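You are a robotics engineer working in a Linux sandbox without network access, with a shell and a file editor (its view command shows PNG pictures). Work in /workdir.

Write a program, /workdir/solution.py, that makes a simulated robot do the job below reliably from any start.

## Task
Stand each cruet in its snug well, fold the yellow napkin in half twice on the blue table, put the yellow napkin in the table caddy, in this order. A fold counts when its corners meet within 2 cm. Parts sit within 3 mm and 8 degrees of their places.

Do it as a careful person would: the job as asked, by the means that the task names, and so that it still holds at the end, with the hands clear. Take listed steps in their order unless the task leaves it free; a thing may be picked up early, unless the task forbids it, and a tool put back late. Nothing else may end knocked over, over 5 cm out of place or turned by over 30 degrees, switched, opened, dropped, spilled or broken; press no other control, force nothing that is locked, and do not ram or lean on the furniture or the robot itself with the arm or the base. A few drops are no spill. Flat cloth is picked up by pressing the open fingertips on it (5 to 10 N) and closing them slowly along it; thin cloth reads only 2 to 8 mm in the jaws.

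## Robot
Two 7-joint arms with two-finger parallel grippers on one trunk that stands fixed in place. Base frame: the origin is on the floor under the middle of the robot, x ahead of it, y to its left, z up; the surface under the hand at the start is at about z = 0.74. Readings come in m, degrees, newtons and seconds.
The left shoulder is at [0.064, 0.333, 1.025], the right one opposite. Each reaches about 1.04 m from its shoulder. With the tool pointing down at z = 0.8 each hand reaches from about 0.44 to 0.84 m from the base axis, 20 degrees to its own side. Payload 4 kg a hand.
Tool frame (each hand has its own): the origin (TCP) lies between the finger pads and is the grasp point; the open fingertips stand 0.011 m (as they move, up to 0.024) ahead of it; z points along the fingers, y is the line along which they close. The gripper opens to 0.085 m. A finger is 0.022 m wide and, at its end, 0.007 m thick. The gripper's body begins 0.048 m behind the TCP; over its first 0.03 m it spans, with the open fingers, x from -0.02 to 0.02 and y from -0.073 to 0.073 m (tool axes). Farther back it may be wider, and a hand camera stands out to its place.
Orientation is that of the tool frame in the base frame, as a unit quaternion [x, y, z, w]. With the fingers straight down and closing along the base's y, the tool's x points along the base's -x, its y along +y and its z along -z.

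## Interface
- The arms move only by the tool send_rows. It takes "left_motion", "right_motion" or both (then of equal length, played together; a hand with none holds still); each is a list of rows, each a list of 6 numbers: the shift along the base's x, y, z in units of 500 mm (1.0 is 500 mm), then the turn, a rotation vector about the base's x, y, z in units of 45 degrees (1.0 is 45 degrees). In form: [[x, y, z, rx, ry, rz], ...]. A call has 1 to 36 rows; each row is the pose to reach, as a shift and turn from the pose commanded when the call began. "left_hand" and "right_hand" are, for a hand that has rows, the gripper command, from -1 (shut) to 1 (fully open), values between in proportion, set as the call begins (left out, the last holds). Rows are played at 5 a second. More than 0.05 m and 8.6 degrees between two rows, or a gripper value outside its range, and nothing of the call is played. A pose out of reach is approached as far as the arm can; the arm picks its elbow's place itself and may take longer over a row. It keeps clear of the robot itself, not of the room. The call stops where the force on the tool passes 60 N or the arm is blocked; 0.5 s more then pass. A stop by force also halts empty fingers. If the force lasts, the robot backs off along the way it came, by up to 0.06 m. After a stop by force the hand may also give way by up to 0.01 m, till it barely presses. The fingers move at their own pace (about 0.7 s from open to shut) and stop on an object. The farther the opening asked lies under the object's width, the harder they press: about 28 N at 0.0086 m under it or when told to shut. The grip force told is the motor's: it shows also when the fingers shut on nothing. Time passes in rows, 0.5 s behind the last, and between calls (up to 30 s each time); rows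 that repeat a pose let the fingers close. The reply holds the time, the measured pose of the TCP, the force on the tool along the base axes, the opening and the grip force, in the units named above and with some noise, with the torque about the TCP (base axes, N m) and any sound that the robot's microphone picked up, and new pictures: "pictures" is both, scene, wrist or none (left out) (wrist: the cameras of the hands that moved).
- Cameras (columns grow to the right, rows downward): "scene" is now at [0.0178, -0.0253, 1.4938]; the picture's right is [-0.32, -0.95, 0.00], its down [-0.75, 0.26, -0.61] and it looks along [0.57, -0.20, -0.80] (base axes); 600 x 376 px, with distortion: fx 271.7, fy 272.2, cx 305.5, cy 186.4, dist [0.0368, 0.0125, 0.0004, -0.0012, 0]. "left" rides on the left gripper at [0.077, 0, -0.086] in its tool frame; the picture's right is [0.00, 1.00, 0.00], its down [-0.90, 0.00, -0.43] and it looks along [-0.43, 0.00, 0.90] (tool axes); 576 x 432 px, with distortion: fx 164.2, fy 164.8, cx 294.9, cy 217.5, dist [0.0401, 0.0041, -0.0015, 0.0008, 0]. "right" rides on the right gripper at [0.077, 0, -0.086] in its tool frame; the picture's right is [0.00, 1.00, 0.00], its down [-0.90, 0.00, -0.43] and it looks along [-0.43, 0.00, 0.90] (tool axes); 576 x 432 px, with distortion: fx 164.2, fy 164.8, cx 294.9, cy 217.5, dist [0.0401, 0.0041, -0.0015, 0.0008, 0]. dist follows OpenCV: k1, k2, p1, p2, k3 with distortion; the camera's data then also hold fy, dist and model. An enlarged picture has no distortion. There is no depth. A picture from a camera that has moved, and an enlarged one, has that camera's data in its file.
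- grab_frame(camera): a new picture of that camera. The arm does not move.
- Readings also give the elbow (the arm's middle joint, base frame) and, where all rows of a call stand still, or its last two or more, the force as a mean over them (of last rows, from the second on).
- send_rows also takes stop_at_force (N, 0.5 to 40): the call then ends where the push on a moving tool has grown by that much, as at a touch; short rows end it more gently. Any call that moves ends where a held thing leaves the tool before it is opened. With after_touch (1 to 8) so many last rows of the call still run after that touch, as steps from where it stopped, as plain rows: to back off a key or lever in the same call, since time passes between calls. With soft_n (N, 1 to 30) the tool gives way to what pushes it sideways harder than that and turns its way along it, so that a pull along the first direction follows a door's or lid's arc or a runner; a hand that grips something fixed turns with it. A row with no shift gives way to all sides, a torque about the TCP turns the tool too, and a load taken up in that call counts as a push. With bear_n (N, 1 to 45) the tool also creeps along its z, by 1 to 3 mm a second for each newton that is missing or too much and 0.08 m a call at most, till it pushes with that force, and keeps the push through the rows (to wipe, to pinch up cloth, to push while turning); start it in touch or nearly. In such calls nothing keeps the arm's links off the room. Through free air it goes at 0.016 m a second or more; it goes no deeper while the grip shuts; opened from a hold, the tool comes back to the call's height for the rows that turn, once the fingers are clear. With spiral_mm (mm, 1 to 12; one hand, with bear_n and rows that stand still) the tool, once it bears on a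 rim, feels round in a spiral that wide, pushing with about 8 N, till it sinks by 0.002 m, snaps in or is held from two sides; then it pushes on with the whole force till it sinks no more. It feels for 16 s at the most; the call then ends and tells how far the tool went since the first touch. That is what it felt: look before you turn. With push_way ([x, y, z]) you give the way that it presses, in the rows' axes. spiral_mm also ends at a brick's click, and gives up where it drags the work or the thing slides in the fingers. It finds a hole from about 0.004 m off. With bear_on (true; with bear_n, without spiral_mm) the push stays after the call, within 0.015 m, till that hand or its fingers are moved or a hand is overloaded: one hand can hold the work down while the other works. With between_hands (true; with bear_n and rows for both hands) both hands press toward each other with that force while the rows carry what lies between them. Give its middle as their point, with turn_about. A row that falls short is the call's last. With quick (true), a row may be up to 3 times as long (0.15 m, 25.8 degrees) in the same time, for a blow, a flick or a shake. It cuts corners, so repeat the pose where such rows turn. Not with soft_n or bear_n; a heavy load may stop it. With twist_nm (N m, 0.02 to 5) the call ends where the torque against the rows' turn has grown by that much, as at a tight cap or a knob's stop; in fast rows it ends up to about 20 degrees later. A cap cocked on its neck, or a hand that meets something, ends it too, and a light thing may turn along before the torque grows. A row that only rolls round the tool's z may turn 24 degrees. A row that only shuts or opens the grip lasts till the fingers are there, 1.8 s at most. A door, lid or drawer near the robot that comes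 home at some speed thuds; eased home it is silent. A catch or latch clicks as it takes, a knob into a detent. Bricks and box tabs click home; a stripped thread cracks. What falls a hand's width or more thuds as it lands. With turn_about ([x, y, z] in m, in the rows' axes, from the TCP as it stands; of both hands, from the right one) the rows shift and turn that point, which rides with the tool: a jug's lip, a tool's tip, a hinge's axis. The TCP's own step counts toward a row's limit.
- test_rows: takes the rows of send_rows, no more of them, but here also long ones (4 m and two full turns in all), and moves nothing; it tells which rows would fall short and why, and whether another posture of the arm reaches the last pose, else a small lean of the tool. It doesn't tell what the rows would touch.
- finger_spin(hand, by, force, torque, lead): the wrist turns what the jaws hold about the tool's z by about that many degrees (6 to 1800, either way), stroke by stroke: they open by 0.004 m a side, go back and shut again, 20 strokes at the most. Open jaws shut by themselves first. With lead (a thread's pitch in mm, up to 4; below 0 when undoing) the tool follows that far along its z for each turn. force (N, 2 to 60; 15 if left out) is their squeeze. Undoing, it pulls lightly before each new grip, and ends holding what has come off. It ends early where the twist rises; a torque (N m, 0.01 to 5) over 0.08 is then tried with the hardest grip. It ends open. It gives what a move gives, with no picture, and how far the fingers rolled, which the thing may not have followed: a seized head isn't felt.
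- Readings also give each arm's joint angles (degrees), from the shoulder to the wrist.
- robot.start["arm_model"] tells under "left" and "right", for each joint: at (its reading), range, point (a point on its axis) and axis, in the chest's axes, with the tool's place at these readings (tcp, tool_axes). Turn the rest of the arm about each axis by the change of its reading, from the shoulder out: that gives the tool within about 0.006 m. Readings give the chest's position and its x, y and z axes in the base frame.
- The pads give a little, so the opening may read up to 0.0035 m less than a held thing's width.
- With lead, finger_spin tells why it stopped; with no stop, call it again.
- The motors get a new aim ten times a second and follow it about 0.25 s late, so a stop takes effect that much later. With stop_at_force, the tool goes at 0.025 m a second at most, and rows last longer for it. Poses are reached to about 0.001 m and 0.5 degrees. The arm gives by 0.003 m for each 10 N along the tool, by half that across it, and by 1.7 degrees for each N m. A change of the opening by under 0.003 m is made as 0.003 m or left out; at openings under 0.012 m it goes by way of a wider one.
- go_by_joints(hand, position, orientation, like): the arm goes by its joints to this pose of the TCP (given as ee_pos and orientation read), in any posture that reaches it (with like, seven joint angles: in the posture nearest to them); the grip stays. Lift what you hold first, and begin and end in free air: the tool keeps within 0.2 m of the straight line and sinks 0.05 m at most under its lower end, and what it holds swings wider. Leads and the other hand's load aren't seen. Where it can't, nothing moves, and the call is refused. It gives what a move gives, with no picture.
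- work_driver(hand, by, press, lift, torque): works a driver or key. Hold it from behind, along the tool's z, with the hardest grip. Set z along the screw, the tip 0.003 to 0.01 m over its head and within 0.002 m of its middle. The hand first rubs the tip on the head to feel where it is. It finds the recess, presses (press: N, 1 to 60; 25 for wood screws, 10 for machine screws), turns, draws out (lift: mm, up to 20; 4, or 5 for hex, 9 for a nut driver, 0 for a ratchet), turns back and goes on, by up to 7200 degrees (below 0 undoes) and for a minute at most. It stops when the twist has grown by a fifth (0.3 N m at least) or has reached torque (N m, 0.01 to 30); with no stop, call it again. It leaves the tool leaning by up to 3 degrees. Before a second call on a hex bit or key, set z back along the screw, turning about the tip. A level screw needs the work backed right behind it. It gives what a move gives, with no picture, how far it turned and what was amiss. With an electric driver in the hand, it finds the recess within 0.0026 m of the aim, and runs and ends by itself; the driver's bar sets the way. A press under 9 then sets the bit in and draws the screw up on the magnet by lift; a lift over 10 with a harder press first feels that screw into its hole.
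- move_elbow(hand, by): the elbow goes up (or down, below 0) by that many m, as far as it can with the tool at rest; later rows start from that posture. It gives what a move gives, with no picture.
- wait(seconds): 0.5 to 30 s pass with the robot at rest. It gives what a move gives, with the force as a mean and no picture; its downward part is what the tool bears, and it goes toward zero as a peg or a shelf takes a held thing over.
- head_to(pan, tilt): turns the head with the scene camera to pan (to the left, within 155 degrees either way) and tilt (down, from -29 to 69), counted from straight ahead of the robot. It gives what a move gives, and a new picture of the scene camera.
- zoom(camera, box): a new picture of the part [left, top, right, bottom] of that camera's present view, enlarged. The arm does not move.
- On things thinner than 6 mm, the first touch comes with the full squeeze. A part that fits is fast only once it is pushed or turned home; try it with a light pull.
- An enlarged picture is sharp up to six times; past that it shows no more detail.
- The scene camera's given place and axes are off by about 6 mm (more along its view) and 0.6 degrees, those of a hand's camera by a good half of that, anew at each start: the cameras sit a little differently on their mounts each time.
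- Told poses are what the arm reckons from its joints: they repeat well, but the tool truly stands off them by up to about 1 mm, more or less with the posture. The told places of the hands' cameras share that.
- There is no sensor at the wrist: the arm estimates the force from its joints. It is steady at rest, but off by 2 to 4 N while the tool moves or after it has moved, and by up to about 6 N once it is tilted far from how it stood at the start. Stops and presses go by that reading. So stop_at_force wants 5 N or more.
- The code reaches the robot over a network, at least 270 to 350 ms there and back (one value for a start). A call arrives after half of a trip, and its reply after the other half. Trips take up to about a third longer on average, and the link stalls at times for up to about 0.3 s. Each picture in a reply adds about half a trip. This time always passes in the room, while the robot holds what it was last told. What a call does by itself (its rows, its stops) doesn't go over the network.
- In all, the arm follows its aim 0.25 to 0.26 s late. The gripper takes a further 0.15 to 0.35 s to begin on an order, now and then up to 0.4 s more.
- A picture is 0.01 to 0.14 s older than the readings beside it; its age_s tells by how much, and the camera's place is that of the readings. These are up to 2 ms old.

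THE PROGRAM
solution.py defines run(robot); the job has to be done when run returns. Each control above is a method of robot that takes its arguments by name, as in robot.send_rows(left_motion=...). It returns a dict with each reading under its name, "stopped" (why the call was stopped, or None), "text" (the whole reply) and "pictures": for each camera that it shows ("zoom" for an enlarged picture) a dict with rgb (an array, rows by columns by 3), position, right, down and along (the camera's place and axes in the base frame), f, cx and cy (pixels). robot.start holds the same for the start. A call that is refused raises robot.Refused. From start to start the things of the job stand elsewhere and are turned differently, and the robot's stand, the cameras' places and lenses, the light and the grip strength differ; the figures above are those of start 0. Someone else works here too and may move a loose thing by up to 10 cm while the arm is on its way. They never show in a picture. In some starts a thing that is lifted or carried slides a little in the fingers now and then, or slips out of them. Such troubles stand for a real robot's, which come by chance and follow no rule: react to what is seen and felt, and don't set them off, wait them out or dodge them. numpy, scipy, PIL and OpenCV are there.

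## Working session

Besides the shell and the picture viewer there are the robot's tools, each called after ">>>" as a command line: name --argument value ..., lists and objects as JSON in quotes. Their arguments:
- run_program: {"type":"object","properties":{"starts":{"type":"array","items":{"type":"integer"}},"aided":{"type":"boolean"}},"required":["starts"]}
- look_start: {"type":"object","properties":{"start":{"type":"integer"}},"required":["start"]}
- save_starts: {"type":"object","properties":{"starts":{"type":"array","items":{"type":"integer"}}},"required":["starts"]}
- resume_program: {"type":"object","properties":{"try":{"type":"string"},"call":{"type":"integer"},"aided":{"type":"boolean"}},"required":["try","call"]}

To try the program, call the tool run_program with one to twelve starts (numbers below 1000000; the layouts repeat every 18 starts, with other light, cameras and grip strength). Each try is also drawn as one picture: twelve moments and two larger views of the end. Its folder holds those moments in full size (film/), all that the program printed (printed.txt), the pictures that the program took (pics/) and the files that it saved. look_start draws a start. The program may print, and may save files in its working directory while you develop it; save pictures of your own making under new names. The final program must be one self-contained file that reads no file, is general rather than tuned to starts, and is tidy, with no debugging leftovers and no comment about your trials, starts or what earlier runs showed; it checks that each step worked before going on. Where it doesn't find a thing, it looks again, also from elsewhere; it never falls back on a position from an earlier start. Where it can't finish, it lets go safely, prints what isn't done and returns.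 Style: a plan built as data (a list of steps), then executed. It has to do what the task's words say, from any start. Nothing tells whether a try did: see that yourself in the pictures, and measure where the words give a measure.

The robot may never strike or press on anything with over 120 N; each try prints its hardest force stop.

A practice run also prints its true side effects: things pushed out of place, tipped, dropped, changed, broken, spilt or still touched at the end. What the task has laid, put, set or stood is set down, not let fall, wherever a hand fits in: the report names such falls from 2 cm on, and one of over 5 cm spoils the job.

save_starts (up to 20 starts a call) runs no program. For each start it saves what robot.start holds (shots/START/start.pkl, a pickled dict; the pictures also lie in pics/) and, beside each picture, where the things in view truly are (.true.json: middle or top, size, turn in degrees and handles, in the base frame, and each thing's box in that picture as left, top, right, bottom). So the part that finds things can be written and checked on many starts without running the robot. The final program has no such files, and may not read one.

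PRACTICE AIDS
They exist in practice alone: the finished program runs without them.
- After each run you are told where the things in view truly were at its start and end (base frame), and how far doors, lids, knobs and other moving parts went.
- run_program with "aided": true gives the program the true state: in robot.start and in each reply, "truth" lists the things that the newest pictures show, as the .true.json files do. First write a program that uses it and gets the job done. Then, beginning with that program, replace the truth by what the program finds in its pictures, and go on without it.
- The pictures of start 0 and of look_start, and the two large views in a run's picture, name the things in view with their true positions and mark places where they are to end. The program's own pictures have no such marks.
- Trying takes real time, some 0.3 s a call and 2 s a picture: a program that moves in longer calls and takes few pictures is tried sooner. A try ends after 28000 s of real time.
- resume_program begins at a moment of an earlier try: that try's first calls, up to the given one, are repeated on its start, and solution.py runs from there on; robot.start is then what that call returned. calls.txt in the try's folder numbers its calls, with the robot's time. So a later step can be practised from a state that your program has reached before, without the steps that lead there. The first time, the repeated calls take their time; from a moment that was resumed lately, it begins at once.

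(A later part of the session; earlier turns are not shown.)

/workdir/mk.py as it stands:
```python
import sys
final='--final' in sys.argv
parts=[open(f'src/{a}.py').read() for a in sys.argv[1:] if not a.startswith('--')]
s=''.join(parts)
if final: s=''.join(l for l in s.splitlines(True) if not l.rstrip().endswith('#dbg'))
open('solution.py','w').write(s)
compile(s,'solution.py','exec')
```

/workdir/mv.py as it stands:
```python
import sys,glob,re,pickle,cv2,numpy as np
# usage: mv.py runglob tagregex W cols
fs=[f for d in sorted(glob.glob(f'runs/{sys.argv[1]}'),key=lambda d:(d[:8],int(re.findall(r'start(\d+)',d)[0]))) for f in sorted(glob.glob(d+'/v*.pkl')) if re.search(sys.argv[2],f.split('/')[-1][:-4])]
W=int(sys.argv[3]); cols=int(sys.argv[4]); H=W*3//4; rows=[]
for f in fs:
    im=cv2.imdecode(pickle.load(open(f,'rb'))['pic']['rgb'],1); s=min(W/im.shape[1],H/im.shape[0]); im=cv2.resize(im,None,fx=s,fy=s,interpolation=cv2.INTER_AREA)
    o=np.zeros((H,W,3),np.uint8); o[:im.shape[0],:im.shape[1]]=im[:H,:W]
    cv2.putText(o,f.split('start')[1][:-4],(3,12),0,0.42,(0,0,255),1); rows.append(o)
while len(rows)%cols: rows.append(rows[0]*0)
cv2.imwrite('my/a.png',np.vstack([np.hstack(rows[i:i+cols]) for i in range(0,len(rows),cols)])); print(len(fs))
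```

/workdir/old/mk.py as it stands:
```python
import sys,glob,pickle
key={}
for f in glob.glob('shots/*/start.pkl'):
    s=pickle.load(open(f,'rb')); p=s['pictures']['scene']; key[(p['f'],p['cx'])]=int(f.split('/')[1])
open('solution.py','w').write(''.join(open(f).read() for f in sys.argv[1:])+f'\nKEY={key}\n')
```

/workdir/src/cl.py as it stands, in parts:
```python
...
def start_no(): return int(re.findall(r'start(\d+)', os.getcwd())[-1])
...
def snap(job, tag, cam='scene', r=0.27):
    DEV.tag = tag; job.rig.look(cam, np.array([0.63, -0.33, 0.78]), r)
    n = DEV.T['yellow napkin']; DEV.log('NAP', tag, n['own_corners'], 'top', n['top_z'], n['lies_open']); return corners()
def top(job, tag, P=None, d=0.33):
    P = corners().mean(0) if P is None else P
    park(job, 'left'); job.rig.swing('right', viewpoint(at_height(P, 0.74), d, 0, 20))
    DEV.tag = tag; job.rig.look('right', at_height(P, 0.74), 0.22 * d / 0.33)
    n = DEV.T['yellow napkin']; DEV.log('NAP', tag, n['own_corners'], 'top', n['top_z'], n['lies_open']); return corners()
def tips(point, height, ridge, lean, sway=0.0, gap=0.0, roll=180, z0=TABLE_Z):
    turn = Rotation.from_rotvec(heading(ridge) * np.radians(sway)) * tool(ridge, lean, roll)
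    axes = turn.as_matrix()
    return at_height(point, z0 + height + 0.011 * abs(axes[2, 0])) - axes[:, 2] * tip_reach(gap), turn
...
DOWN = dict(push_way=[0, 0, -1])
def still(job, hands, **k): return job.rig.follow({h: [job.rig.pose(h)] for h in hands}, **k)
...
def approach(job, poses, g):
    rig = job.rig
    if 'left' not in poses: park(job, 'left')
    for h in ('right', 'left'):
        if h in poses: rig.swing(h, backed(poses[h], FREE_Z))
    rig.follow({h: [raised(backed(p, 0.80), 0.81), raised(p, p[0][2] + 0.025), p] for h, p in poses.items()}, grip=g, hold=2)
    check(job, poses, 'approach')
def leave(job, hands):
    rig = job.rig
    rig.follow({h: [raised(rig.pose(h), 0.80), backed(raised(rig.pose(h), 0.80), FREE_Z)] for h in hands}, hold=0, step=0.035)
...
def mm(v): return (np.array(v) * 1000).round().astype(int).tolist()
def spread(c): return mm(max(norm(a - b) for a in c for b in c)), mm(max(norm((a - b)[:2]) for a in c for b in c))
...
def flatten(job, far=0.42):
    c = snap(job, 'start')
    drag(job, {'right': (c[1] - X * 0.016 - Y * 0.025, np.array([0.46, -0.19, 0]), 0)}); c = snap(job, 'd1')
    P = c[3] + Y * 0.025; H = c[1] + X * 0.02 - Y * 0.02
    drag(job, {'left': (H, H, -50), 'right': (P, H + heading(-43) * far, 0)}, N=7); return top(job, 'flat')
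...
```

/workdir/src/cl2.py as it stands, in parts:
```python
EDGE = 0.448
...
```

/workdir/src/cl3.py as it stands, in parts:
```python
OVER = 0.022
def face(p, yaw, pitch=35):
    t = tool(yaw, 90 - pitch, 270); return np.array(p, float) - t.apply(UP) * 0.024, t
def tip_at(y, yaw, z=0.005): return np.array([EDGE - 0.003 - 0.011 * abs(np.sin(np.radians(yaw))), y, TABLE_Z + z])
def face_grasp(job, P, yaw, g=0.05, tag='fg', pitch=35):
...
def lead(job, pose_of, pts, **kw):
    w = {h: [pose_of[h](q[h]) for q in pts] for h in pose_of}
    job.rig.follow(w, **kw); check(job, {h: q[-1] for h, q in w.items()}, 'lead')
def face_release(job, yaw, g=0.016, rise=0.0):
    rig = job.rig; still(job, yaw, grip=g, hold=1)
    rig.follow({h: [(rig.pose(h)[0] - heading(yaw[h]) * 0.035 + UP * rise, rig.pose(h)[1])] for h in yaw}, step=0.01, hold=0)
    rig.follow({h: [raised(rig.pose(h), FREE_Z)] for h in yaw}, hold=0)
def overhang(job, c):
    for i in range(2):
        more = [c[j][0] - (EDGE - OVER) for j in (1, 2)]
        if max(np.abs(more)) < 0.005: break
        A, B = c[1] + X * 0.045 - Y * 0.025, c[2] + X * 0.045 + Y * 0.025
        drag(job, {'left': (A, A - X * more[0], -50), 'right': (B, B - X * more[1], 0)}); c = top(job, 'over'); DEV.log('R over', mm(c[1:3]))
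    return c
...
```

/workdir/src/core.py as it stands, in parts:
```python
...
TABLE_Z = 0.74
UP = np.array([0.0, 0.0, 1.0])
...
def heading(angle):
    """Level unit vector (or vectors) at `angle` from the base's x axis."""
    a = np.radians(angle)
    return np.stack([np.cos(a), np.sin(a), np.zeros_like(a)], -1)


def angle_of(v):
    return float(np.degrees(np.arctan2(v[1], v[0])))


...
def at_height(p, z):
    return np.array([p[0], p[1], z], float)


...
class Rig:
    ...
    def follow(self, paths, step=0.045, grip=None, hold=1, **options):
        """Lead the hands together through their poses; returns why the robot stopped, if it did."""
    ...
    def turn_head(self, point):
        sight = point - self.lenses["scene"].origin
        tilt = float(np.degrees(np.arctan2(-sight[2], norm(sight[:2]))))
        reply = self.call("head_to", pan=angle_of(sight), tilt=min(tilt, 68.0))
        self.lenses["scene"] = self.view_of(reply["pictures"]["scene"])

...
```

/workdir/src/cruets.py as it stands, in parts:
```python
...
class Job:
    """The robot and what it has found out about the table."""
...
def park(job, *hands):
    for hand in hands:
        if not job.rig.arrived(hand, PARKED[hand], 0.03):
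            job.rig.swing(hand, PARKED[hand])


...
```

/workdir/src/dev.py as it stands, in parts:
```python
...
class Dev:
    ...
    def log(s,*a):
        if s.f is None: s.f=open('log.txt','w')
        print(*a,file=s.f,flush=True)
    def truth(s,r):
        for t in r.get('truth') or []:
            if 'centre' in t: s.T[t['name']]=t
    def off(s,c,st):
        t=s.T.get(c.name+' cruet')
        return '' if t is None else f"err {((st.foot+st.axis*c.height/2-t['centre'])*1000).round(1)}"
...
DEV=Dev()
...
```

>>> run_program --starts '[0,18,36,54,72,90]' --aided true

```text
start 0: the program ran to its end; ended at 203 s after 65 calls; force stops 0; side effects: none; picture: runs/024_start0/film.png
truly, at the start (base frame, m): table caddy middle [0.61, 0.027, 0.753], turned -91.0 degrees; oil cruet middle [0.687, -0.572, 0.798], turned 10.0 degrees; vinegar cruet middle [0.732, -0.641, 0.793], turned -144.0 degrees; mustard cruet middle [0.613, -0.571, 0.776], turned 31.0 degrees; salt cruet middle [0.618, -0.639, 0.782], turned -41.0 degrees; pepper cruet middle [0.552, -0.595, 0.779], turned -15.0 degrees; herb cruet middle [0.484, -0.691, 0.77], turned -21.0 degrees; yellow napkin middle [0.66, -0.336, 0.749], its own corners [[0.79, -0.19, 0.741], [0.648, -0.19, 0.741], [0.512, -0.48, 0.741], [0.683, -0.476, 0.741]], 48% lying open; blue table top [0.813, -0.26, 0.74], turned -90.0 degrees; table caddy top [0.577, 0.028, 0.747], turned -91.0 degrees; cork tray middle [0.628, -0.61, 0.747], turned -90.0 degrees
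truly, at the end (base frame, m): table caddy middle [0.61, 0.027, 0.753], turned -91.0 degrees; oil cruet middle [0.687, -0.572, 0.798], turned 10.0 degrees; vinegar cruet middle [0.732, -0.641, 0.793], turned -144.0 degrees; mustard cruet middle [0.613, -0.571, 0.776], turned 31.0 degrees; salt cruet middle [0.618, -0.639, 0.782], turned -41.0 degrees; pepper cruet middle [0.552, -0.595, 0.779], turned -15.0 degrees; herb cruet middle [0.484, -0.691, 0.77], turned -21.0 degrees; yellow napkin middle [0.6, -0.334, 0.742], its own corners [[0.419, -0.407, 0.737], [0.431, -0.407, 0.742], [0.758, -0.417, 0.744], [0.756, -0.425, 0.745]], 50% lying open; blue table top [0.813, -0.26, 0.74], turned -90.0 degrees; table caddy top [0.577, 0.028, 0.747], turned -91.0 degrees; cork tray middle [0.628, -0.61, 0.747], turned -90.0 degrees
fold1 [1, -12, 1] [8, -2, -1]
turned [12, 0, 5] [2, 8, -1] [[419, -407, 737], [756, -425, 745]]

start 18: the program ran to its end; ended at 206 s after 65 calls; force stops 0; side effects: none; picture: runs/024_start18/film.png
truly, at the start (base frame, m): table caddy middle [0.61, 0.027, 0.753], turned -91.0 degrees; oil cruet middle [0.687, -0.572, 0.798], turned 10.0 degrees; vinegar cruet middle [0.732, -0.641, 0.793], turned -144.0 degrees; mustard cruet middle [0.613, -0.571, 0.776], turned 31.0 degrees; salt cruet middle [0.618, -0.639, 0.782], turned -41.0 degrees; pepper cruet middle [0.552, -0.595, 0.779], turned -15.0 degrees; herb cruet middle [0.484, -0.691, 0.77], turned -21.0 degrees; yellow napkin middle [0.66, -0.337, 0.749], its own corners [[0.79, -0.19, 0.741], [0.648, -0.19, 0.741], [0.512, -0.48, 0.741], [0.683, -0.477, 0.741]], 48% lying open; blue table top [0.813, -0.26, 0.74], turned -90.0 degrees; table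 caddy top [0.577, 0.028, 0.747], turned -91.0 degrees; cork tray middle [0.628, -0.61, 0.747], turned -90.0 degrees
truly, at the end (base frame, m): table caddy middle [0.61, 0.027, 0.753], turned -91.0 degrees; oil cruet middle [0.687, -0.572, 0.798], turned 10.0 degrees; vinegar cruet middle [0.732, -0.641, 0.793], turned -144.0 degrees; mustard cruet middle [0.613, -0.571, 0.776], turned 31.0 degrees; salt cruet middle [0.618, -0.639, 0.782], turned -41.0 degrees; pepper cruet middle [0.552, -0.595, 0.779], turned -15.0 degrees; herb cruet middle [0.484, -0.691, 0.77], turned -21.0 degrees; yellow napkin middle [0.59, -0.328, 0.742], its own corners [[0.764, -0.242, 0.741], [0.756, -0.245, 0.742], [0.426, -0.253, 0.743], [0.427, -0.245, 0.744]], 51% lying open; blue table top [0.813, -0.26, 0.74], turned -90.0 degrees; table caddy top [0.577, 0.028, 0.747], turned -91.0 degrees; cork tray middle [0.628, -0.61, 0.747], turned -90.0 degrees
fold1 [3, -8, 1] [8, -1, -1]
turned [-8, -3, 1] [-1, -8, -1] [[764, -242, 741], [427, -245, 744]]

start 36: the program ran to its end; ended at 208 s after 66 calls; force stops 0; side effects: none; picture: runs/024_start36/film.png
truly, at the start (base frame, m): table caddy middle [0.61, 0.027, 0.753], turned -91.0 degrees; oil cruet middle [0.687, -0.572, 0.798], turned 10.0 degrees; vinegar cruet middle [0.732, -0.641, 0.793], turned -144.0 degrees; mustard cruet middle [0.613, -0.571, 0.776], turned 31.0 degrees; salt cruet middle [0.618, -0.639, 0.782], turned -41.0 degrees; pepper cruet middle [0.552, -0.595, 0.779], turned -15.0 degrees; herb cruet middle [0.484, -0.691, 0.77], turned -21.0 degrees; yellow napkin middle [0.66, -0.337, 0.749], its own corners [[0.79, -0.19, 0.741], [0.648, -0.19, 0.741], [0.512, -0.48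, 0.741], [0.683, -0.477, 0.741]], 48% lying open; blue table top [0.813, -0.26, 0.74], turned -90.0 degrees; table caddy top [0.577, 0.028, 0.747], turned -91.0 degrees; cork tray middle [0.628, -0.61, 0.747], turned -90.0 degrees
truly, at the end (base frame, m): table caddy middle [0.61, 0.027, 0.753], turned -91.0 degrees; oil cruet middle [0.687, -0.572, 0.798], turned 10.0 degrees; vinegar cruet middle [0.732, -0.641, 0.793], turned -144.0 degrees; mustard cruet middle [0.613, -0.571, 0.776], turned 31.0 degrees; salt cruet middle [0.618, -0.639, 0.782], turned -41.0 degrees; pepper cruet middle [0.552, -0.595, 0.779], turned -15.0 degrees; herb cruet middle [0.484, -0.691, 0.77], turned -21.0 degrees; yellow napkin middle [0.601, -0.331, 0.742], its own corners [[0.425, -0.411, 0.74], [0.431, -0.409, 0.741], [0.761, -0.412, 0.743], [0.762, -0.417, 0.743]], 50% lying open; blue table top [0.813, -0.26, 0.74], turned -90.0 degrees; table caddy top [0.577, 0.028, 0.747], turned -91.0 degrees; cork tray middle [0.628, -0.61, 0.747], turned -90.0 degrees
fold1 [2, -7, 1] [5, 1, 1]
turned [6, 2, 1] [-1, 5, 0] [[425, -411, 740], [762, -417, 743]]

start 54: the program ran to its end; ended at 204 s after 65 calls; force stops 0; side effects: none; picture: runs/024_start54/film.png
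truly, at the start (base frame, m): table caddy middle [0.61, 0.027, 0.753], turned -91.0 degrees; oil cruet middle [0.687, -0.572, 0.798], turned 10.0 degrees; vinegar cruet middle [0.732, -0.641, 0.793], turned -144.0 degrees; mustard cruet middle [0.613, -0.571, 0.776], turned 31.0 degrees; salt cruet middle [0.618, -0.639, 0.782], turned -41.0 degrees; pepper cruet middle [0.552, -0.595, 0.779], turned -15.0 degrees; herb cruet middle [0.484, -0.691, 0.77], turned -21.0 degrees; yellow napkin middle [0.66, -0.337, 0.749], its own corners [[0.79, -0.19, 0.741], [0.648, -0.19, 0.741], [0.512, -0.48, 0.741], [0.683, -0.477, 0.741]], 48% lying open; blue table top [0.813, -0.26, 0.74], turned -90.0 degrees; table caddy top [0.577, 0.028, 0.747], turned -91.0 degrees; cork tray middle [0.628, -0.61, 0.747], turned -90.0 degrees
truly, at the end (base frame, m): table caddy middle [0.61, 0.027, 0.753], turned -91.0 degrees; oil cruet middle [0.687, -0.572, 0.798], turned 10.0 degrees; vinegar cruet middle [0.732, -0.641, 0.793], turned -144.0 degrees; mustard cruet middle [0.613, -0.571, 0.776], turned 31.0 degrees; salt cruet middle [0.618, -0.639, 0.782], turned -41.0 degrees; pepper cruet middle [0.552, -0.595, 0.779], turned -15.0 degrees; herb cruet middle [0.484, -0.691, 0.77], turned -21.0 degrees; yellow napkin middle [0.59, -0.33, 0.743], its own corners [[0.749, -0.24, 0.741], [0.742, -0.241, 0.742], [0.431, -0.264, 0.743], [0.431, -0.258, 0.743]], 47% lying open; blue table top [0.813, -0.26, 0.74], turned -90.0 degrees; table caddy top [0.577, 0.028, 0.747], turned -91.0 degrees; cork tray middle [0.628, -0.61, 0.747], turned -90.0 degrees
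fold1 [0, -7, 1] [7, 0, 0]
turned [-7, -1, 1] [0, -6, 0] [[749, -240, 741], [431, -258, 743]]

start 72: the program ran to its end; ended at 223 s after 67 calls; force stops 0; side effects: none; picture: runs/024_start72/film.png
truly, at the start (base frame, m): table caddy middle [0.61, 0.027, 0.753], turned -91.0 degrees; oil cruet middle [0.687, -0.572, 0.798], turned 10.0 degrees; vinegar cruet middle [0.732, -0.641, 0.793], turned -144.0 degrees; mustard cruet middle [0.613, -0.571, 0.776], turned 31.0 degrees; salt cruet middle [0.618, -0.639, 0.782], turned -41.0 degrees; pepper cruet middle [0.552, -0.595, 0.779], turned -15.0 degrees; herb cruet middle [0.484, -0.691, 0.77], turned -21.0 degrees; yellow napkin middle [0.66, -0.337, 0.749], its own corners [[0.79, -0.19, 0.741], [0.648, -0.19, 0.741], [0.512, -0.48, 0.741], [0.683, -0.477, 0.741]], 48% lying open; blue table top [0.813, -0.26, 0.74], turned -90.0 degrees; table caddy top [0.577, 0.028, 0.747], turned -91.0 degrees
truly, at the end (base frame, m): table caddy middle [0.61, 0.027, 0.753], turned -91.0 degrees; oil cruet middle [0.687, -0.572, 0.798], turned 10.0 degrees; vinegar cruet middle [0.732, -0.641, 0.793], turned -144.0 degrees; mustard cruet middle [0.613, -0.571, 0.776], turned 31.0 degrees; salt cruet middle [0.618, -0.639, 0.782], turned -41.0 degrees; pepper cruet middle [0.552, -0.595, 0.779], turned -15.0 degrees; herb cruet middle [0.484, -0.691, 0.77], turned -21.0 degrees; yellow napkin middle [0.588, -0.324, 0.742], its own corners [[0.767, -0.242, 0.741], [0.757, -0.245, 0.742], [0.427, -0.245, 0.751], [0.435, -0.251, 0.748]], 49% lying open; blue table top [0.813, -0.26, 0.74], turned -90.0 degrees; table caddy top [0.577, 0.028, 0.747], turned -91.0 degrees; cork tray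 middle [0.628, -0.61, 0.747], turned -90.0 degrees
fold1 [3, -8, 1] [-6, -7, 4]
turned [-10, -3, 1] [-8, 6, 3] [[767, -242, 741], [435, -251, 748]]

start 90: the program ran to its end; ended at 197 s after 58 calls; force stops 0; side effects: none; picture: runs/024_start90/film.png
truly, at the start (base frame, m): table caddy middle [0.61, 0.027, 0.753], turned -91.0 degrees; oil cruet middle [0.687, -0.572, 0.798], turned 10.0 degrees; vinegar cruet middle [0.732, -0.641, 0.793], turned -144.0 degrees; mustard cruet middle [0.613, -0.571, 0.776], turned 31.0 degrees; salt cruet middle [0.618, -0.639, 0.782], turned -41.0 degrees; pepper cruet middle [0.552, -0.595, 0.779], turned -15.0 degrees; herb cruet middle [0.484, -0.691, 0.77], turned -21.0 degrees; yellow napkin middle [0.66, -0.336, 0.749], its own corners [[0.79, -0.19, 0.741], [0.648, -0.19, 0.741], [0.512, -0.48, 0.741], [0.683, -0.476, 0.741]], 48% lying open; blue table top [0.813, -0.26, 0.74], turned -90.0 degrees; table caddy top [0.577, 0.028, 0.747], turned -91.0 degrees; cork tray middle [0.628, -0.61, 0.747], turned -90.0 degrees
truly, at the end (base frame, m): table caddy middle [0.61, 0.027, 0.753], turned -91.0 degrees; oil cruet middle [0.687, -0.572, 0.798], turned 10.0 degrees; vinegar cruet middle [0.732, -0.641, 0.793], turned -144.0 degrees; mustard cruet middle [0.613, -0.571, 0.776], turned 31.0 degrees; salt cruet middle [0.618, -0.639, 0.782], turned -41.0 degrees; pepper cruet middle [0.552, -0.595, 0.779], turned -15.0 degrees; herb cruet middle [0.484, -0.691, 0.77], turned -21.0 degrees; yellow napkin middle [0.589, -0.327, 0.742], its own corners [[0.765, -0.242, 0.741], [0.757, -0.243, 0.742], [0.425, -0.25, 0.74], [0.429, -0.246, 0.74]], 51% lying open; blue table top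 [0.813, -0.26, 0.74], turned -90.0 degrees; table caddy top [0.577, 0.028, 0.747], turned -91.0 degrees; cork tray middle [0.628, -0.61, 0.747], turned -90.0 degrees
fold1 [-1, -8, 1] [4, -4, 0]
turned [-8, -1, 1] [-4, -4, 0] [[765, -242, 741], [429, -246, 740]]
```

```bash
cd /workdir; for d in runs/024_*; do echo $d; grep "^R f1" $d/log.txt | grep -v hang | cut -c1-140; done | head -60; python mv.py '024_*' '_(f1|turned)$' 400 4
```

```text
runs/024_start0
R f1fg gaps [0.0016, 0.0016] None
R f1 comb [[489, -147, 741], [703, -160, 888], [702, -478, 889], [499, -470, 758]]
R f1 near [[489, -147, 741], [514, -160, 808], [516, -479, 810], [498, -470, 758]]
R f1 dx 25
R f1 laid [[491, -147, 741], [500, -160, 758], [501, -479, 759], [490, -476, 745]]
R f1 done [[465, -142, 741], [466, -154, 742], [480, -484, 744], [472, -482, 745]]
runs/024_start18
R f1fg gaps [0.0015, 0.0015] None
R f1 comb [[485, -148, 741], [701, -158, 889], [701, -481, 889], [491, -472, 758]]
R f1 near [[485, -148, 741], [514, -158, 810], [514, -480, 810], [492, -472, 758]]
R f1 dx 20
R f1 laid [[485, -148, 741], [496, -158, 759], [495, -480, 760], [484, -477, 745]]
R f1 done [[459, -141, 741], [462, -149, 742], [474, -483, 743], [466, -482, 744]]
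runs/024_start36
R f1fg gaps [0.0018, 0.0018] None
R f1 comb [[486, -151, 741], [702, -159, 889], [702, -480, 889], [496, -474, 758]]
R f1 near [[486, -151, 741], [514, -159, 809], [515, -481, 810], [496, -474, 758]]
R f1 dx 23
R f1 laid [[487, -151, 741], [497, -158, 759], [498, -480, 760], [488, -479, 745]]
R f1 done [[462, -144, 741], [464, -151, 742], [474, -484, 744], [469, -485, 743]]
runs/024_start54
R f1fg gaps [0.0016, 0.0016] None
R f1 comb [[488, -149, 741], [701, -156, 891], [702, -481, 889], [496, -472, 758]]
R f1 near [[488, -149, 741], [515, -157, 811], [515, -479, 809], [496, -472, 758]]
R f1 dx 24
R f1 laid [[490, -148, 741], [499, -157, 761], [499, -481, 759], [488, -477, 743]]
R f1 done [[471, -153, 741], [471, -160, 742], [468, -493, 745], [461, -493, 745]]
runs/024_start72
R f1fg gaps [0.0018, 0.0018] None
R f1 comb [[487, -150, 741], [702, -159, 888], [702, -479, 890], [500, -474, 752]]
R f1 near [[487, -150, 741], [516, -160, 808], [515, -479, 810], [500, -474, 752]]
R f1 dx 25
R f1 laid [[489, -150, 741], [501, -159, 759], [500, -479, 759], [502, -471, 744]]
R f1 done [[470, -153, 741], [473, -161, 742], [474, -490, 752], [480, -483, 748]]
runs/024_start90
R f1fg gaps [0.0014, 0.0014] None
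R f1 comb [[489, -150, 741], [703, -157, 888], [699, -481, 891], [495, -473, 757]]
R f1 near [[489, -149, 741], [515, -156, 808], [515, -481, 811], [495, -473, 757]]
R f1 dx 24
R f1 laid [[489, -149, 741], [498, -157, 758], [498, -480, 761], [488, -478, 745]]
R f1 done [[465, -157, 741], [464, -165, 742], [464, -499, 744], [460, -495, 744]]
12
```

View /workdir/my/a.png

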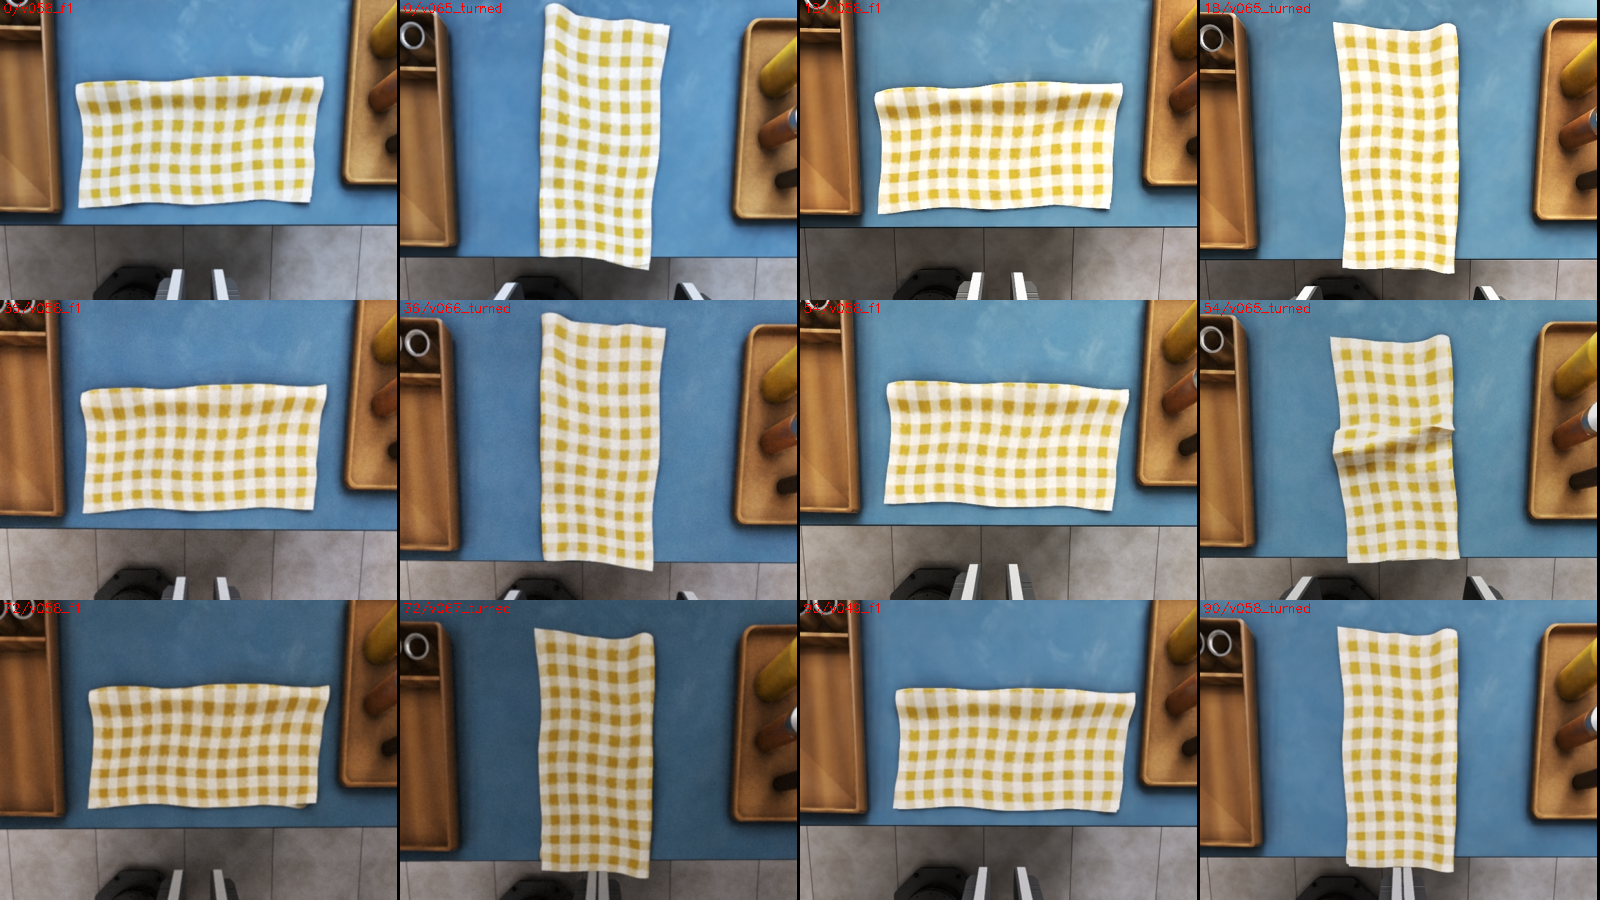

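```bash
cd /workdir; cat > src/cl4.py <<'EOF'

def cfb(job, P, yaw, yc, land, tag, span=0.218, g=0.05, back=0.0):
    face_grasp(job, P, yaw, tag=tag + 'fg', g=g)
    ym = np.mean([P[h][1] for h in P]); off = {h: P[h][0] - (EDGE - OVER) for h in P}
    po = {h: (lambda p, h=h: face(p, yaw[h])) for h in P}
    def at(x, z): return {h: np.array([x, P[h][1] - ym + yc, TABLE_Z + z]) for h in P}
    lead(job, po, [{h: P[h] + UP * 0.05 for h in P}, at(EDGE + 0.03, 0.20), at(EDGE + 0.03, 0.36), at(EDGE - 0.04, 0.36)], step=0.025, hold=2)
    c = snap(job, tag + 'hang'); DEV.log('R', tag, 'hang', mm(c))
    lead(job, po, [at(EDGE - 0.03, 0.14), at(land + span, 0.14)], step=0.02, hold=2)
    c = snap(job, tag + 'comb'); DEV.log('R', tag, 'comb', mm(c))
    T = {h: at(land + off[h] - back, 0.014)[h] for h in P}
    lead(job, po, [{h: T[h] + X * 0.15 + UP * 0.14 for h in P}, {h: T[h] + X * 0.04 + UP * 0.05 for h in P}, {h: T[h] + UP * 0.01 for h in P}, T], step=0.013, hold=2)
    c = snap(job, tag + 'laid'); DEV.log('R', tag, 'laid', mm(c))
    face_release(job, yaw, rise=0.006)
    c = top(job, tag, np.array([land + 0.083, yc, 0.74])); DEV.log('R', tag, 'done', mm(c)); return c
def strip(c):
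    A = (c[0] + c[1]) / 2; B = (c[2] + c[3]) / 2; a = angle_of(A - B)
    return at_height((A + B) / 2 + heading(a - 90) * 0.078, 0), a
def slide(job, M, a, way, N=6, h=0.004, g=0.085):
    rig = job.rig
    pose = tips(M, h, a, 0, gap=g); approach(job, {'right': pose}, g)
    still(job, ['right'], bear_n=N, **DOWN); p, r = rig.pose('right')
    rig.follow({'right': [(at_height(m, p[2]), Rotation.from_euler('z', t, degrees=True) * r) for m, t in way]}, step=0.01, hold=0, bear_n=N, **DOWN); leave(job, ['right'])
def turn_one(job, c, by, N, yc):
    M, a = strip(c); total = 90 + by - a; way = []
    for s in np.linspace(0, 1, 7)[1:]:
        t = np.radians(90 * s); x = max(M[0], EDGE + 0.167 * np.sin(t) + 0.083 * np.cos(t))
        way.append((np.array([x, M[1] + (yc - M[1]) * s, 0]), total * s))
    way.append((way[-1][0] - X * OVER, total)); slide(job, M, a - 90, way, N)
def carry_in(job, P, yaw, ym, pitch=50):
    face_grasp(job, P, yaw, g=0.075, tag='f3fg')
    C = np.array(DEV.T['table caddy']['centre']); mid = C + heading(DEV.T['table caddy']['yaw'] + 90) * -0.034
    def at(x, y, z): return {h: np.array([x, y + P[h][1] - ym, TABLE_Z + z]) for h in P}
    po = {h: (lambda p, h=h: face(p, yaw[h])) for h in P}
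    lead(job, po, [at(EDGE, ym, 0.05), at(EDGE + 0.08, ym, 0.16), at(EDGE + 0.1, ym, 0.22)], step=0.015, hold=1)
    po = {h: (lambda p, h=h: face(p, yaw[h], pitch)) for h in P}
    lead(job, po, [at(mid[0] + 0.05, mid[1], 0.22), at(mid[0] + 0.07, mid[1], 0.2)], step=0.025, hold=4); c = snap(job, 'f3hang', r=0.5); DEV.log('R f3 hang', mm(c))
    lead(job, po, [at(mid[0] + 0.07, mid[1], 0.15), at(mid[0] + 0.035, mid[1], 0.13), at(mid[0] - 0.035, mid[1], 0.06), at(mid[0] - 0.06, mid[1], 0.028)], step=0.012, hold=2)
    face_release(job, yaw, g=0.022, rise=0.03)
    c = top(job, 'f3', mid, 0.28); print('caddy', spread(c), mm(c - c[3]))
EOF
cat > src/x8.py <<'EOF'
def trial(robot):
    job = Job(robot); rig = job.rig; DEV.truth(robot.start); k = start_no() // 18
    park(job, 'left'); rig.turn_head(np.array([0.6, -0.3, 0.74]))
    c = overhang(job, flatten(job, 0.40)); yaw = {'left': -20, 'right': 32}
    c = cfb(job, {'left': tip_at(c[1][1] - 0.02, yaw['left']), 'right': tip_at(c[2][1] + 0.02, yaw['right'])}, yaw, -0.32, EDGE + 0.03, 'f1', back=0.007)
    print('fold1', mm(c[1] - c[0]), mm(c[2] - c[3]))
    by = (90, -90)[k % 2]; turn_one(job, c, by, 6, -0.34)
    c = top(job, 'turned', np.array([0.6, -0.33, 0.74])); print('turned', mm(c[1] - c[0]), mm(c[2] - c[3]), mm(c[[0, 3]]))
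    def sides(c): y = c[:, 1][c[:, 0] < c[:, 0].min() + 0.05].mean(); return (y + 0.155, y) if by > 0 else (y, y - 0.155)
    def grips(c, both):
        L, R = sides(c)
        if not both: return {'left': tip_at((L + R) / 2, -15, 0.008)}, {'left': -15}
        yaw = {'left': -35, 'right': 45}
        return {'left': tip_at(L - 0.017, yaw['left'], 0.008), 'right': tip_at(R + 0.017, yaw['right'], 0.008)}, yaw
    P, yaw = grips(c, k < 4)
    c = cfb(job, P, yaw, -0.34, EDGE + 0.03, 'f2', g=0.07); print('fold2', spread(c), mm(c - c[3]))
    L, R = sides(c); x = c[:, 0].mean(); M = np.array([x + 0.06, (L + R) / 2, 0])
    slide(job, M, 0, [(M + X * (EDGE - OVER - x), 0)], h=0.012)
    c = top(job, 'f2over', M, 0.28); print('over', spread(c), mm(c[3]))
    P, yaw = grips(c, k not in (2, 3, 5)); carry_in(job, P, yaw, np.mean(sides(c)))
EOF
python mk.py core dev sight cruets cl cl2 cl3 cl4 x8 && echo ok
```

```text
ok
```

>>> run_program --starts '[0,18,36,54,72,90]' --aided true

```text
start 0: the program ran to its end; ended at 339 s after 111 calls; force stops 0; side effects: none; picture: runs/025_start0/film.png
truly, at the start (base frame, m): table caddy middle [0.61, 0.027, 0.753], turned -91.0 degrees; oil cruet middle [0.687, -0.572, 0.798], turned 10.0 degrees; vinegar cruet middle [0.732, -0.641, 0.793], turned -144.0 degrees; mustard cruet middle [0.613, -0.571, 0.776], turned 31.0 degrees; salt cruet middle [0.618, -0.639, 0.782], turned -41.0 degrees; pepper cruet middle [0.552, -0.595, 0.779], turned -15.0 degrees; herb cruet middle [0.484, -0.691, 0.77], turned -21.0 degrees; yellow napkin middle [0.66, -0.336, 0.749], its own corners [[0.79, -0.19, 0.741], [0.648, -0.19, 0.741], [0.512, -0.48, 0.741], [0.683, -0.476, 0.741]], 48% lying open; blue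 table top [0.813, -0.26, 0.74], turned -90.0 degrees; table caddy top [0.577, 0.028, 0.747], turned -91.0 degrees; cork tray middle [0.628, -0.61, 0.747], turned -90.0 degrees
truly, at the end (base frame, m): table caddy middle [0.61, 0.027, 0.753], turned -91.0 degrees; oil cruet middle [0.687, -0.572, 0.798], turned 10.0 degrees; vinegar cruet middle [0.732, -0.641, 0.793], turned -144.0 degrees; mustard cruet middle [0.613, -0.571, 0.776], turned 31.0 degrees; salt cruet middle [0.618, -0.639, 0.782], turned -41.0 degrees; pepper cruet middle [0.552, -0.595, 0.779], turned -15.0 degrees; herb cruet middle [0.484, -0.691, 0.77], turned -21.0 degrees; yellow napkin middle [0.612, -0.091, 0.76], its own corners [[0.586, -0.213, 0.743], [0.555, -0.215, 0.747], [0.522, -0.097, 0.748], [0.515, -0.075, 0.748]], 34% lying open; blue table top [0.813, -0.26, 0.74], turned -90.0 degrees; table caddy top [0.577, 0.028, 0.747], turned -91.0 degrees
fold1 [0, -10, 1] [-6, -10, 6]
turned [10, 0, 2] [10, -6, 6] [[427, -415, 740], [752, -416, 748]]
fold2 (102, 101) [[0, 85, 12], [13, 84, 10], [0, -16, -1], [0, 0, 0]]
over (102, 101) [433, -496, 739]
caddy (155, 155) [[71, -138, -5], [40, -140, -1], [7, -22, 0], [0, 0, 0]]

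start 18: the program ran to its end; ended at 315 s after 103 calls; force stops 0; side effects: none; picture: runs/025_start18/film.png
truly, at the start (base frame, m): table caddy middle [0.61, 0.027, 0.753], turned -91.0 degrees; oil cruet middle [0.687, -0.572, 0.798], turned 10.0 degrees; vinegar cruet middle [0.732, -0.641, 0.793], turned -144.0 degrees; mustard cruet middle [0.613, -0.571, 0.776], turned 31.0 degrees; salt cruet middle [0.618, -0.639, 0.782], turned -41.0 degrees; pepper cruet middle [0.552, -0.595, 0.779], turned -15.0 degrees; herb cruet middle [0.484, -0.691, 0.77], turned -21.0 degrees; yellow napkin middle [0.66, -0.337, 0.749], its own corners [[0.79, -0.19, 0.741], [0.648, -0.19, 0.741], [0.512, -0.48, 0.741], [0.683, -0.477, 0.741]], 48% lying open; blue table top [0.813, -0.26, 0.74], turned -90.0 degrees; table caddy top [0.577, 0.028, 0.747], turned -91.0 degrees; cork tray middle [0.628, -0.61, 0.747], turned -90.0 degrees
truly, at the end (base frame, m): table caddy middle [0.61, 0.027, 0.753], turned -91.0 degrees; oil cruet middle [0.687, -0.572, 0.798], turned 10.0 degrees; vinegar cruet middle [0.732, -0.641, 0.793], turned -144.0 degrees; mustard cruet middle [0.613, -0.571, 0.776], turned 31.0 degrees; salt cruet middle [0.618, -0.639, 0.782], turned -41.0 degrees; pepper cruet middle [0.552, -0.595, 0.779], turned -15.0 degrees; herb cruet middle [0.484, -0.691, 0.77], turned -21.0 degrees; yellow napkin middle [0.602, 0.037, 0.756], its own corners [[0.499, 0.005, 0.748], [0.508, 0.01, 0.748], [0.495, 0.114, 0.749], [0.502, 0.124, 0.748]], 31% lying open; blue table top [0.813, -0.26, 0.74], turned -90.0 degrees; table caddy top [0.577, 0.028, 0.747], turned -91.0 degrees
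fold1 [6, -4, 1] [6, -7, -1]
turned [-4, -6, 1] [-7, -6, -1] [[762, -257, 741], [435, -261, 744]]
fold2 (39, 39) [[4, -33, -1], [11, -37, -2], [-5, -5, 0], [0, 0, 0]]
over (40, 40) [433, -260, 741]
caddy (119, 119) [[-3, -119, 0], [6, -114, 0], [-7, -10, 1], [0, 0, 0]]

start 36: the program ran to its end; ended at 302 s after 96 calls; force stops 0; side effects: none; picture: runs/025_start36/film.png
truly, at the start (base frame, m): table caddy middle [0.61, 0.027, 0.753], turned -91.0 degrees; oil cruet middle [0.687, -0.572, 0.798], turned 10.0 degrees; vinegar cruet middle [0.732, -0.641, 0.793], turned -144.0 degrees; mustard cruet middle [0.613, -0.571, 0.776], turned 31.0 degrees; salt cruet middle [0.618, -0.639, 0.782], turned -41.0 degrees; pepper cruet middle [0.552, -0.595, 0.779], turned -15.0 degrees; herb cruet middle [0.484, -0.691, 0.77], turned -21.0 degrees; yellow napkin middle [0.66, -0.337, 0.749], its own corners [[0.79, -0.19, 0.741], [0.648, -0.19, 0.741], [0.512, -0.48, 0.741], [0.683, -0.477, 0.741]], 48% lying open; blue table top [0.813, -0.26, 0.74], turned -90.0 degrees; table caddy top [0.577, 0.028, 0.747], turned -91.0 degrees; cork tray middle [0.628, -0.61, 0.747], turned -90.0 degrees
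truly, at the end (base frame, m): table caddy middle [0.61, 0.027, 0.753], turned -91.0 degrees; oil cruet middle [0.687, -0.572, 0.798], turned 10.0 degrees; vinegar cruet middle [0.732, -0.641, 0.793], turned -144.0 degrees; mustard cruet middle [0.613, -0.571, 0.776], turned 31.0 degrees; salt cruet middle [0.618, -0.639, 0.782], turned -41.0 degrees; pepper cruet middle [0.552, -0.595, 0.779], turned -15.0 degrees; herb cruet middle [0.484, -0.691, 0.77], turned -21.0 degrees; yellow napkin middle [0.518, -0.394, 0.746], its own corners [[0.434, -0.41, 0.745], [0.446, -0.408, 0.746], [0.44, -0.51, 0.741], [0.443, -0.501, 0.742]], 29% lying open; blue table top [0.813, -0.26, 0.74], turned -90.0 degrees; table caddy top [0.577, 0.028, 0.747], turned -91.0 degrees; cork tray middle [0.628, -0.61, 0.747], turned -90.0 degrees
fold1 [4, -8, 1] [-1, -8, 3]
turned [8, 3, 2] [8, -1, 3] [[424, -415, 739], [752, -421, 741]]
fold2 (101, 101) [[-7, 92, 0], [5, 93, 2], [-4, -8, -1], [0, 0, 0]]
over (102, 102) [443, -501, 742]
FAILED short face left [-39, 10, 172] ['left hand out of reach, approached as far as the arm can: row 1 (row 1: the arm would meet the other arm; short by 0.012 m and 0.0 degrees)']

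start 54: the program ran to its end; ended at 341 s after 110 calls; force stops 0; side effects: none; picture: runs/025_start54/film.png
truly, at the start (base frame, m): table caddy middle [0.61, 0.027, 0.753], turned -91.0 degrees; oil cruet middle [0.687, -0.572, 0.798], turned 10.0 degrees; vinegar cruet middle [0.732, -0.641, 0.793], turned -144.0 degrees; mustard cruet middle [0.613, -0.571, 0.776], turned 31.0 degrees; salt cruet middle [0.618, -0.639, 0.782], turned -41.0 degrees; pepper cruet middle [0.552, -0.595, 0.779], turned -15.0 degrees; herb cruet middle [0.484, -0.691, 0.77], turned -21.0 degrees; yellow napkin middle [0.66, -0.337, 0.749], its own corners [[0.79, -0.19, 0.741], [0.648, -0.19, 0.741], [0.512, -0.48, 0.741], [0.683, -0.477, 0.741]], 48% lying open; blue table top [0.813, -0.26, 0.74], turned -90.0 degrees; table caddy top [0.577, 0.028, 0.747], turned -91.0 degrees; cork tray middle [0.628, -0.61, 0.747], turned -90.0 degrees
truly, at the end (base frame, m): table caddy middle [0.61, 0.027, 0.753], turned -91.0 degrees; oil cruet middle [0.687, -0.572, 0.798], turned 10.0 degrees; vinegar cruet middle [0.732, -0.641, 0.793], turned -144.0 degrees; mustard cruet middle [0.613, -0.571, 0.776], turned 31.0 degrees; salt cruet middle [0.618, -0.639, 0.782], turned -41.0 degrees; pepper cruet middle [0.552, -0.595, 0.779], turned -15.0 degrees; herb cruet middle [0.484, -0.691, 0.77], turned -21.0 degrees; yellow napkin middle [0.602, -0.007, 0.755], its own corners [[0.51, -0.082, 0.748], [0.519, -0.075, 0.748], [0.516, 0.08, 0.748], [0.554, 0.042, 0.748]], 34% lying open; blue table top [0.813, -0.26, 0.74], turned -90.0 degrees; table caddy top [0.577, 0.028, 0.747], turned -91.0 degrees
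fold1 [2, -7, 1] [0, -11, 2]
turned [-7, -2, 1] [-10, -1, 3] [[762, -259, 741], [435, -264, 740]]
fold2 (30, 30) [[-12, -27, 1], [0, -27, -1], [-8, -1, 2], [0, 0, 0]]
over (30, 30) [445, -263, 741]
caddy (162, 162) [[-44, -124, 0], [-35, -117, 0], [-38, 38, 0], [0, 0, 0]]

start 72: the program ran to its end; ended at 311 s after 101 calls; force stops 0; side effects: yellow napkin on the floor; picture: runs/025_start72/film.png
truly, at the start (base frame, m): table caddy middle [0.61, 0.027, 0.753], turned -91.0 degrees; oil cruet middle [0.687, -0.572, 0.798], turned 10.0 degrees; vinegar cruet middle [0.732, -0.641, 0.793], turned -144.0 degrees; mustard cruet middle [0.613, -0.571, 0.776], turned 31.0 degrees; salt cruet middle [0.618, -0.639, 0.782], turned -41.0 degrees; pepper cruet middle [0.552, -0.595, 0.779], turned -15.0 degrees; herb cruet middle [0.484, -0.691, 0.77], turned -21.0 degrees; yellow napkin middle [0.66, -0.337, 0.749], its own corners [[0.79, -0.19, 0.741], [0.648, -0.19, 0.741], [0.512, -0.48, 0.741], [0.683, -0.477, 0.741]], 48% lying open; blue table top [0.813, -0.26, 0.74], turned -90.0 degrees; table caddy top [0.577, 0.028, 0.747], turned -91.0 degrees
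truly, at the end (base frame, m): table caddy middle [0.61, 0.027, 0.753], turned -91.0 degrees; oil cruet middle [0.687, -0.572, 0.798], turned 10.0 degrees; vinegar cruet middle [0.732, -0.641, 0.793], turned -144.0 degrees; mustard cruet middle [0.613, -0.571, 0.776], turned 31.0 degrees; salt cruet middle [0.618, -0.639, 0.782], turned -41.0 degrees; pepper cruet middle [0.552, -0.595, 0.779], turned -15.0 degrees; herb cruet middle [0.484, -0.691, 0.77], turned -21.0 degrees; yellow napkin middle [0.444, -0.351, 0.016], its own corners [[0.453, -0.361, 0.001], [0.408, -0.228, 0.001], [0.434, -0.483, 0.001], [0.452, -0.517, 0.003]], 28% lying open; blue table top [0.813, -0.26, 0.74], turned -90.0 degrees; table caddy top [0.577, 0.028, 0.747], turned -91.0 degrees
fold1 [4, -11, 1] [4, -11, 4]
turned [10, 4, 2] [12, 5, 4] [[425, -417, 739], [753, -419, 741]]
fold2 (340, 340) [[-328, 2, -2], [-318, 7, 0], [12, 5, 3], [0, 0, 0]]
over (292, 292) [452, -517, 3]
caddy (292, 292) [[1, 156, -2], [-44, 289, -2], [-18, 34, -2], [0, 0, 0]]

start 90: the program ran to its end; ended at 339 s after 109 calls; force stops 0; side effects: none; picture: runs/025_start90/film.png
truly, at the start (base frame, m): table caddy middle [0.61, 0.027, 0.753], turned -91.0 degrees; oil cruet middle [0.687, -0.572, 0.798], turned 10.0 degrees; vinegar cruet middle [0.732, -0.641, 0.793], turned -144.0 degrees; mustard cruet middle [0.613, -0.571, 0.776], turned 31.0 degrees; salt cruet middle [0.618, -0.639, 0.782], turned -41.0 degrees; pepper cruet middle [0.552, -0.595, 0.779], turned -15.0 degrees; herb cruet middle [0.484, -0.691, 0.77], turned -21.0 degrees; yellow napkin middle [0.66, -0.336, 0.749], its own corners [[0.79, -0.19, 0.741], [0.648, -0.19, 0.741], [0.512, -0.48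, 0.741], [0.683, -0.476, 0.741]], 48% lying open; blue table top [0.813, -0.26, 0.74], turned -90.0 degrees; table caddy top [0.577, 0.028, 0.747], turned -91.0 degrees; cork tray middle [0.628, -0.61, 0.747], turned -90.0 degrees
truly, at the end (base frame, m): table caddy middle [0.61, 0.027, 0.753], turned -91.0 degrees; oil cruet middle [0.687, -0.572, 0.798], turned 10.0 degrees; vinegar cruet middle [0.732, -0.641, 0.793], turned -144.0 degrees; mustard cruet middle [0.613, -0.571, 0.776], turned 31.0 degrees; salt cruet middle [0.618, -0.639, 0.782], turned -41.0 degrees; pepper cruet middle [0.552, -0.595, 0.779], turned -15.0 degrees; herb cruet middle [0.484, -0.691, 0.77], turned -21.0 degrees; yellow napkin middle [0.526, -0.337, 0.743], its own corners [[0.435, -0.25, 0.74], [0.457, -0.248, 0.741], [0.44, -0.268, 0.743], [0.45, -0.269, 0.742]], 28% lying open; blue table top [0.813, -0.26, 0.74], turned -90.0 degrees; table caddy top [0.577, 0.028, 0.747], turned -91.0 degrees
fold1 [-1, -9, 1] [-4, -7, 1]
turned [-10, 1, 1] [-7, 4, 2] [[762, -262, 741], [432, -269, 739]]
fold2 (27, 27) [[-14, 23, -1], [7, 24, -1], [-7, 4, 0], [0, 0, 0]]
over (26, 26) [449, -270, 742]
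caddy (26, 26) [[-15, 19, -2], [7, 21, -1], [-10, 1, 1], [0, 0, 0]]
```

```bash
cd /workdir; for d in runs/025_*; do echo $d; grep "^R f[23]" $d/log.txt | cut -c1-140; done | head -60; python mv.py '025_*' '_(f2comb|f2|f2over|f3)$' 400 4
```

```text
runs/025_start0
R f2fg gaps [0.0, 0.0016] None
R f2 hang [[405, -412, 1108], [413, -414, 1105], [355, -457, 788], [353, -435, 791]]
R f2 comb [[692, -413, 888], [701, -415, 885], [481, -513, 741], [481, -497, 742]]
R f2 laid [[486, -414, 763], [494, -416, 760], [481, -513, 741], [481, -497, 742]]
R f2 done [[481, -412, 754], [494, -413, 752], [481, -513, 741], [481, -497, 742]]
R f3fg gaps [0.0, 0.002] None
R f3 hang [[588, -207, 742], [555, -214, 750], [627, -78, 946], [636, -71, 947]]
runs/025_start18
R f2fg gaps [0.0021, 0.0021] None
R f2 hang [[422, -288, 777], [443, -286, 785], [404, -270, 1106], [410, -263, 1104]]
R f2 comb [[495, -294, 742], [502, -298, 741], [692, -270, 886], [698, -264, 885]]
R f2 laid [[490, -295, 741], [497, -299, 741], [487, -269, 761], [492, -263, 759]]
R f2 done [[490, -295, 741], [497, -299, 740], [481, -267, 742], [486, -262, 742]]
R f3fg gaps [0.0021, 0.0] None
R f3 hang [[499, 4, 748], [508, 9, 748], [645, 113, 958], [647, 119, 951]]
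runs/025_start36
R f2fg gaps [0.0, 0.0021] None
R f2 hang [[402, -414, 1108], [409, -413, 1105], [360, -464, 788], [349, -457, 793]]
R f2 comb [[689, -414, 889], [696, -413, 886], [475, -510, 741], [479, -502, 743]]
R f2 laid [[483, -413, 763], [490, -412, 760], [475, -510, 741], [479, -502, 742]]
R f2 done [[472, -410, 742], [484, -409, 744], [475, -510, 741], [479, -502, 742]]
runs/025_start54
R f2fg gaps [0.0019, 0.0019] None
R f2 hang [[414, -293, 775], [445, -283, 790], [400, -267, 1110], [408, -266, 1105]]
R f2 comb [[479, -289, 741], [491, -290, 741], [688, -268, 892], [696, -267, 887]]
R f2 laid [[474, -291, 741], [486, -291, 741], [483, -269, 765], [492, -267, 760]]
R f2 done [[474, -291, 742], [486, -291, 740], [478, -265, 743], [486, -264, 741]]
R f3fg gaps [0.0019] None
R f3 hang [[510, -83, 748], [519, -76, 748], [629, 113, 943], [616, 17, 903]]
runs/025_start72
R f2fg gaps [0.0] None
R f2 hang [[425, -417, 739], [435, -412, 741], [765, -414, 744], [753, -419, 741]]
R f2 comb [[425, -417, 739], [435, -412, 741], [765, -414, 744], [753, -419, 741]]
R f2 laid [[425, -417, 739], [435, -412, 741], [765, -414, 744], [753, -419, 741]]
R f2 done [[425, -417, 739], [435, -412, 741], [765, -414, 744], [753, -419, 741]]
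R f3fg gaps [0.0, 0.0] None
R f3 hang [[453, -361, 1], [408, -228, 1], [434, -483, 1], [452, -517, 3]]
runs/025_start90
R f2fg gaps [0.0022] None
R f2 hang [[396, -250, 775], [463, -272, 788], [371, -301, 1075], [380, -325, 1069]]
R f2 comb [[471, -250, 741], [492, -248, 741], [665, -283, 858], [666, -306, 851]]
R f2 laid [[471, -249, 741], [492, -248, 741], [477, -269, 744], [485, -273, 742]]
R f2 done [[471, -249, 741], [492, -248, 741], [478, -268, 742], [485, -272, 742]]
R f3fg gaps [0.0] None
R f3 hang [[435, -250, 740], [457, -248, 741], [440, -268, 743], [450, -269, 742]]
23
```

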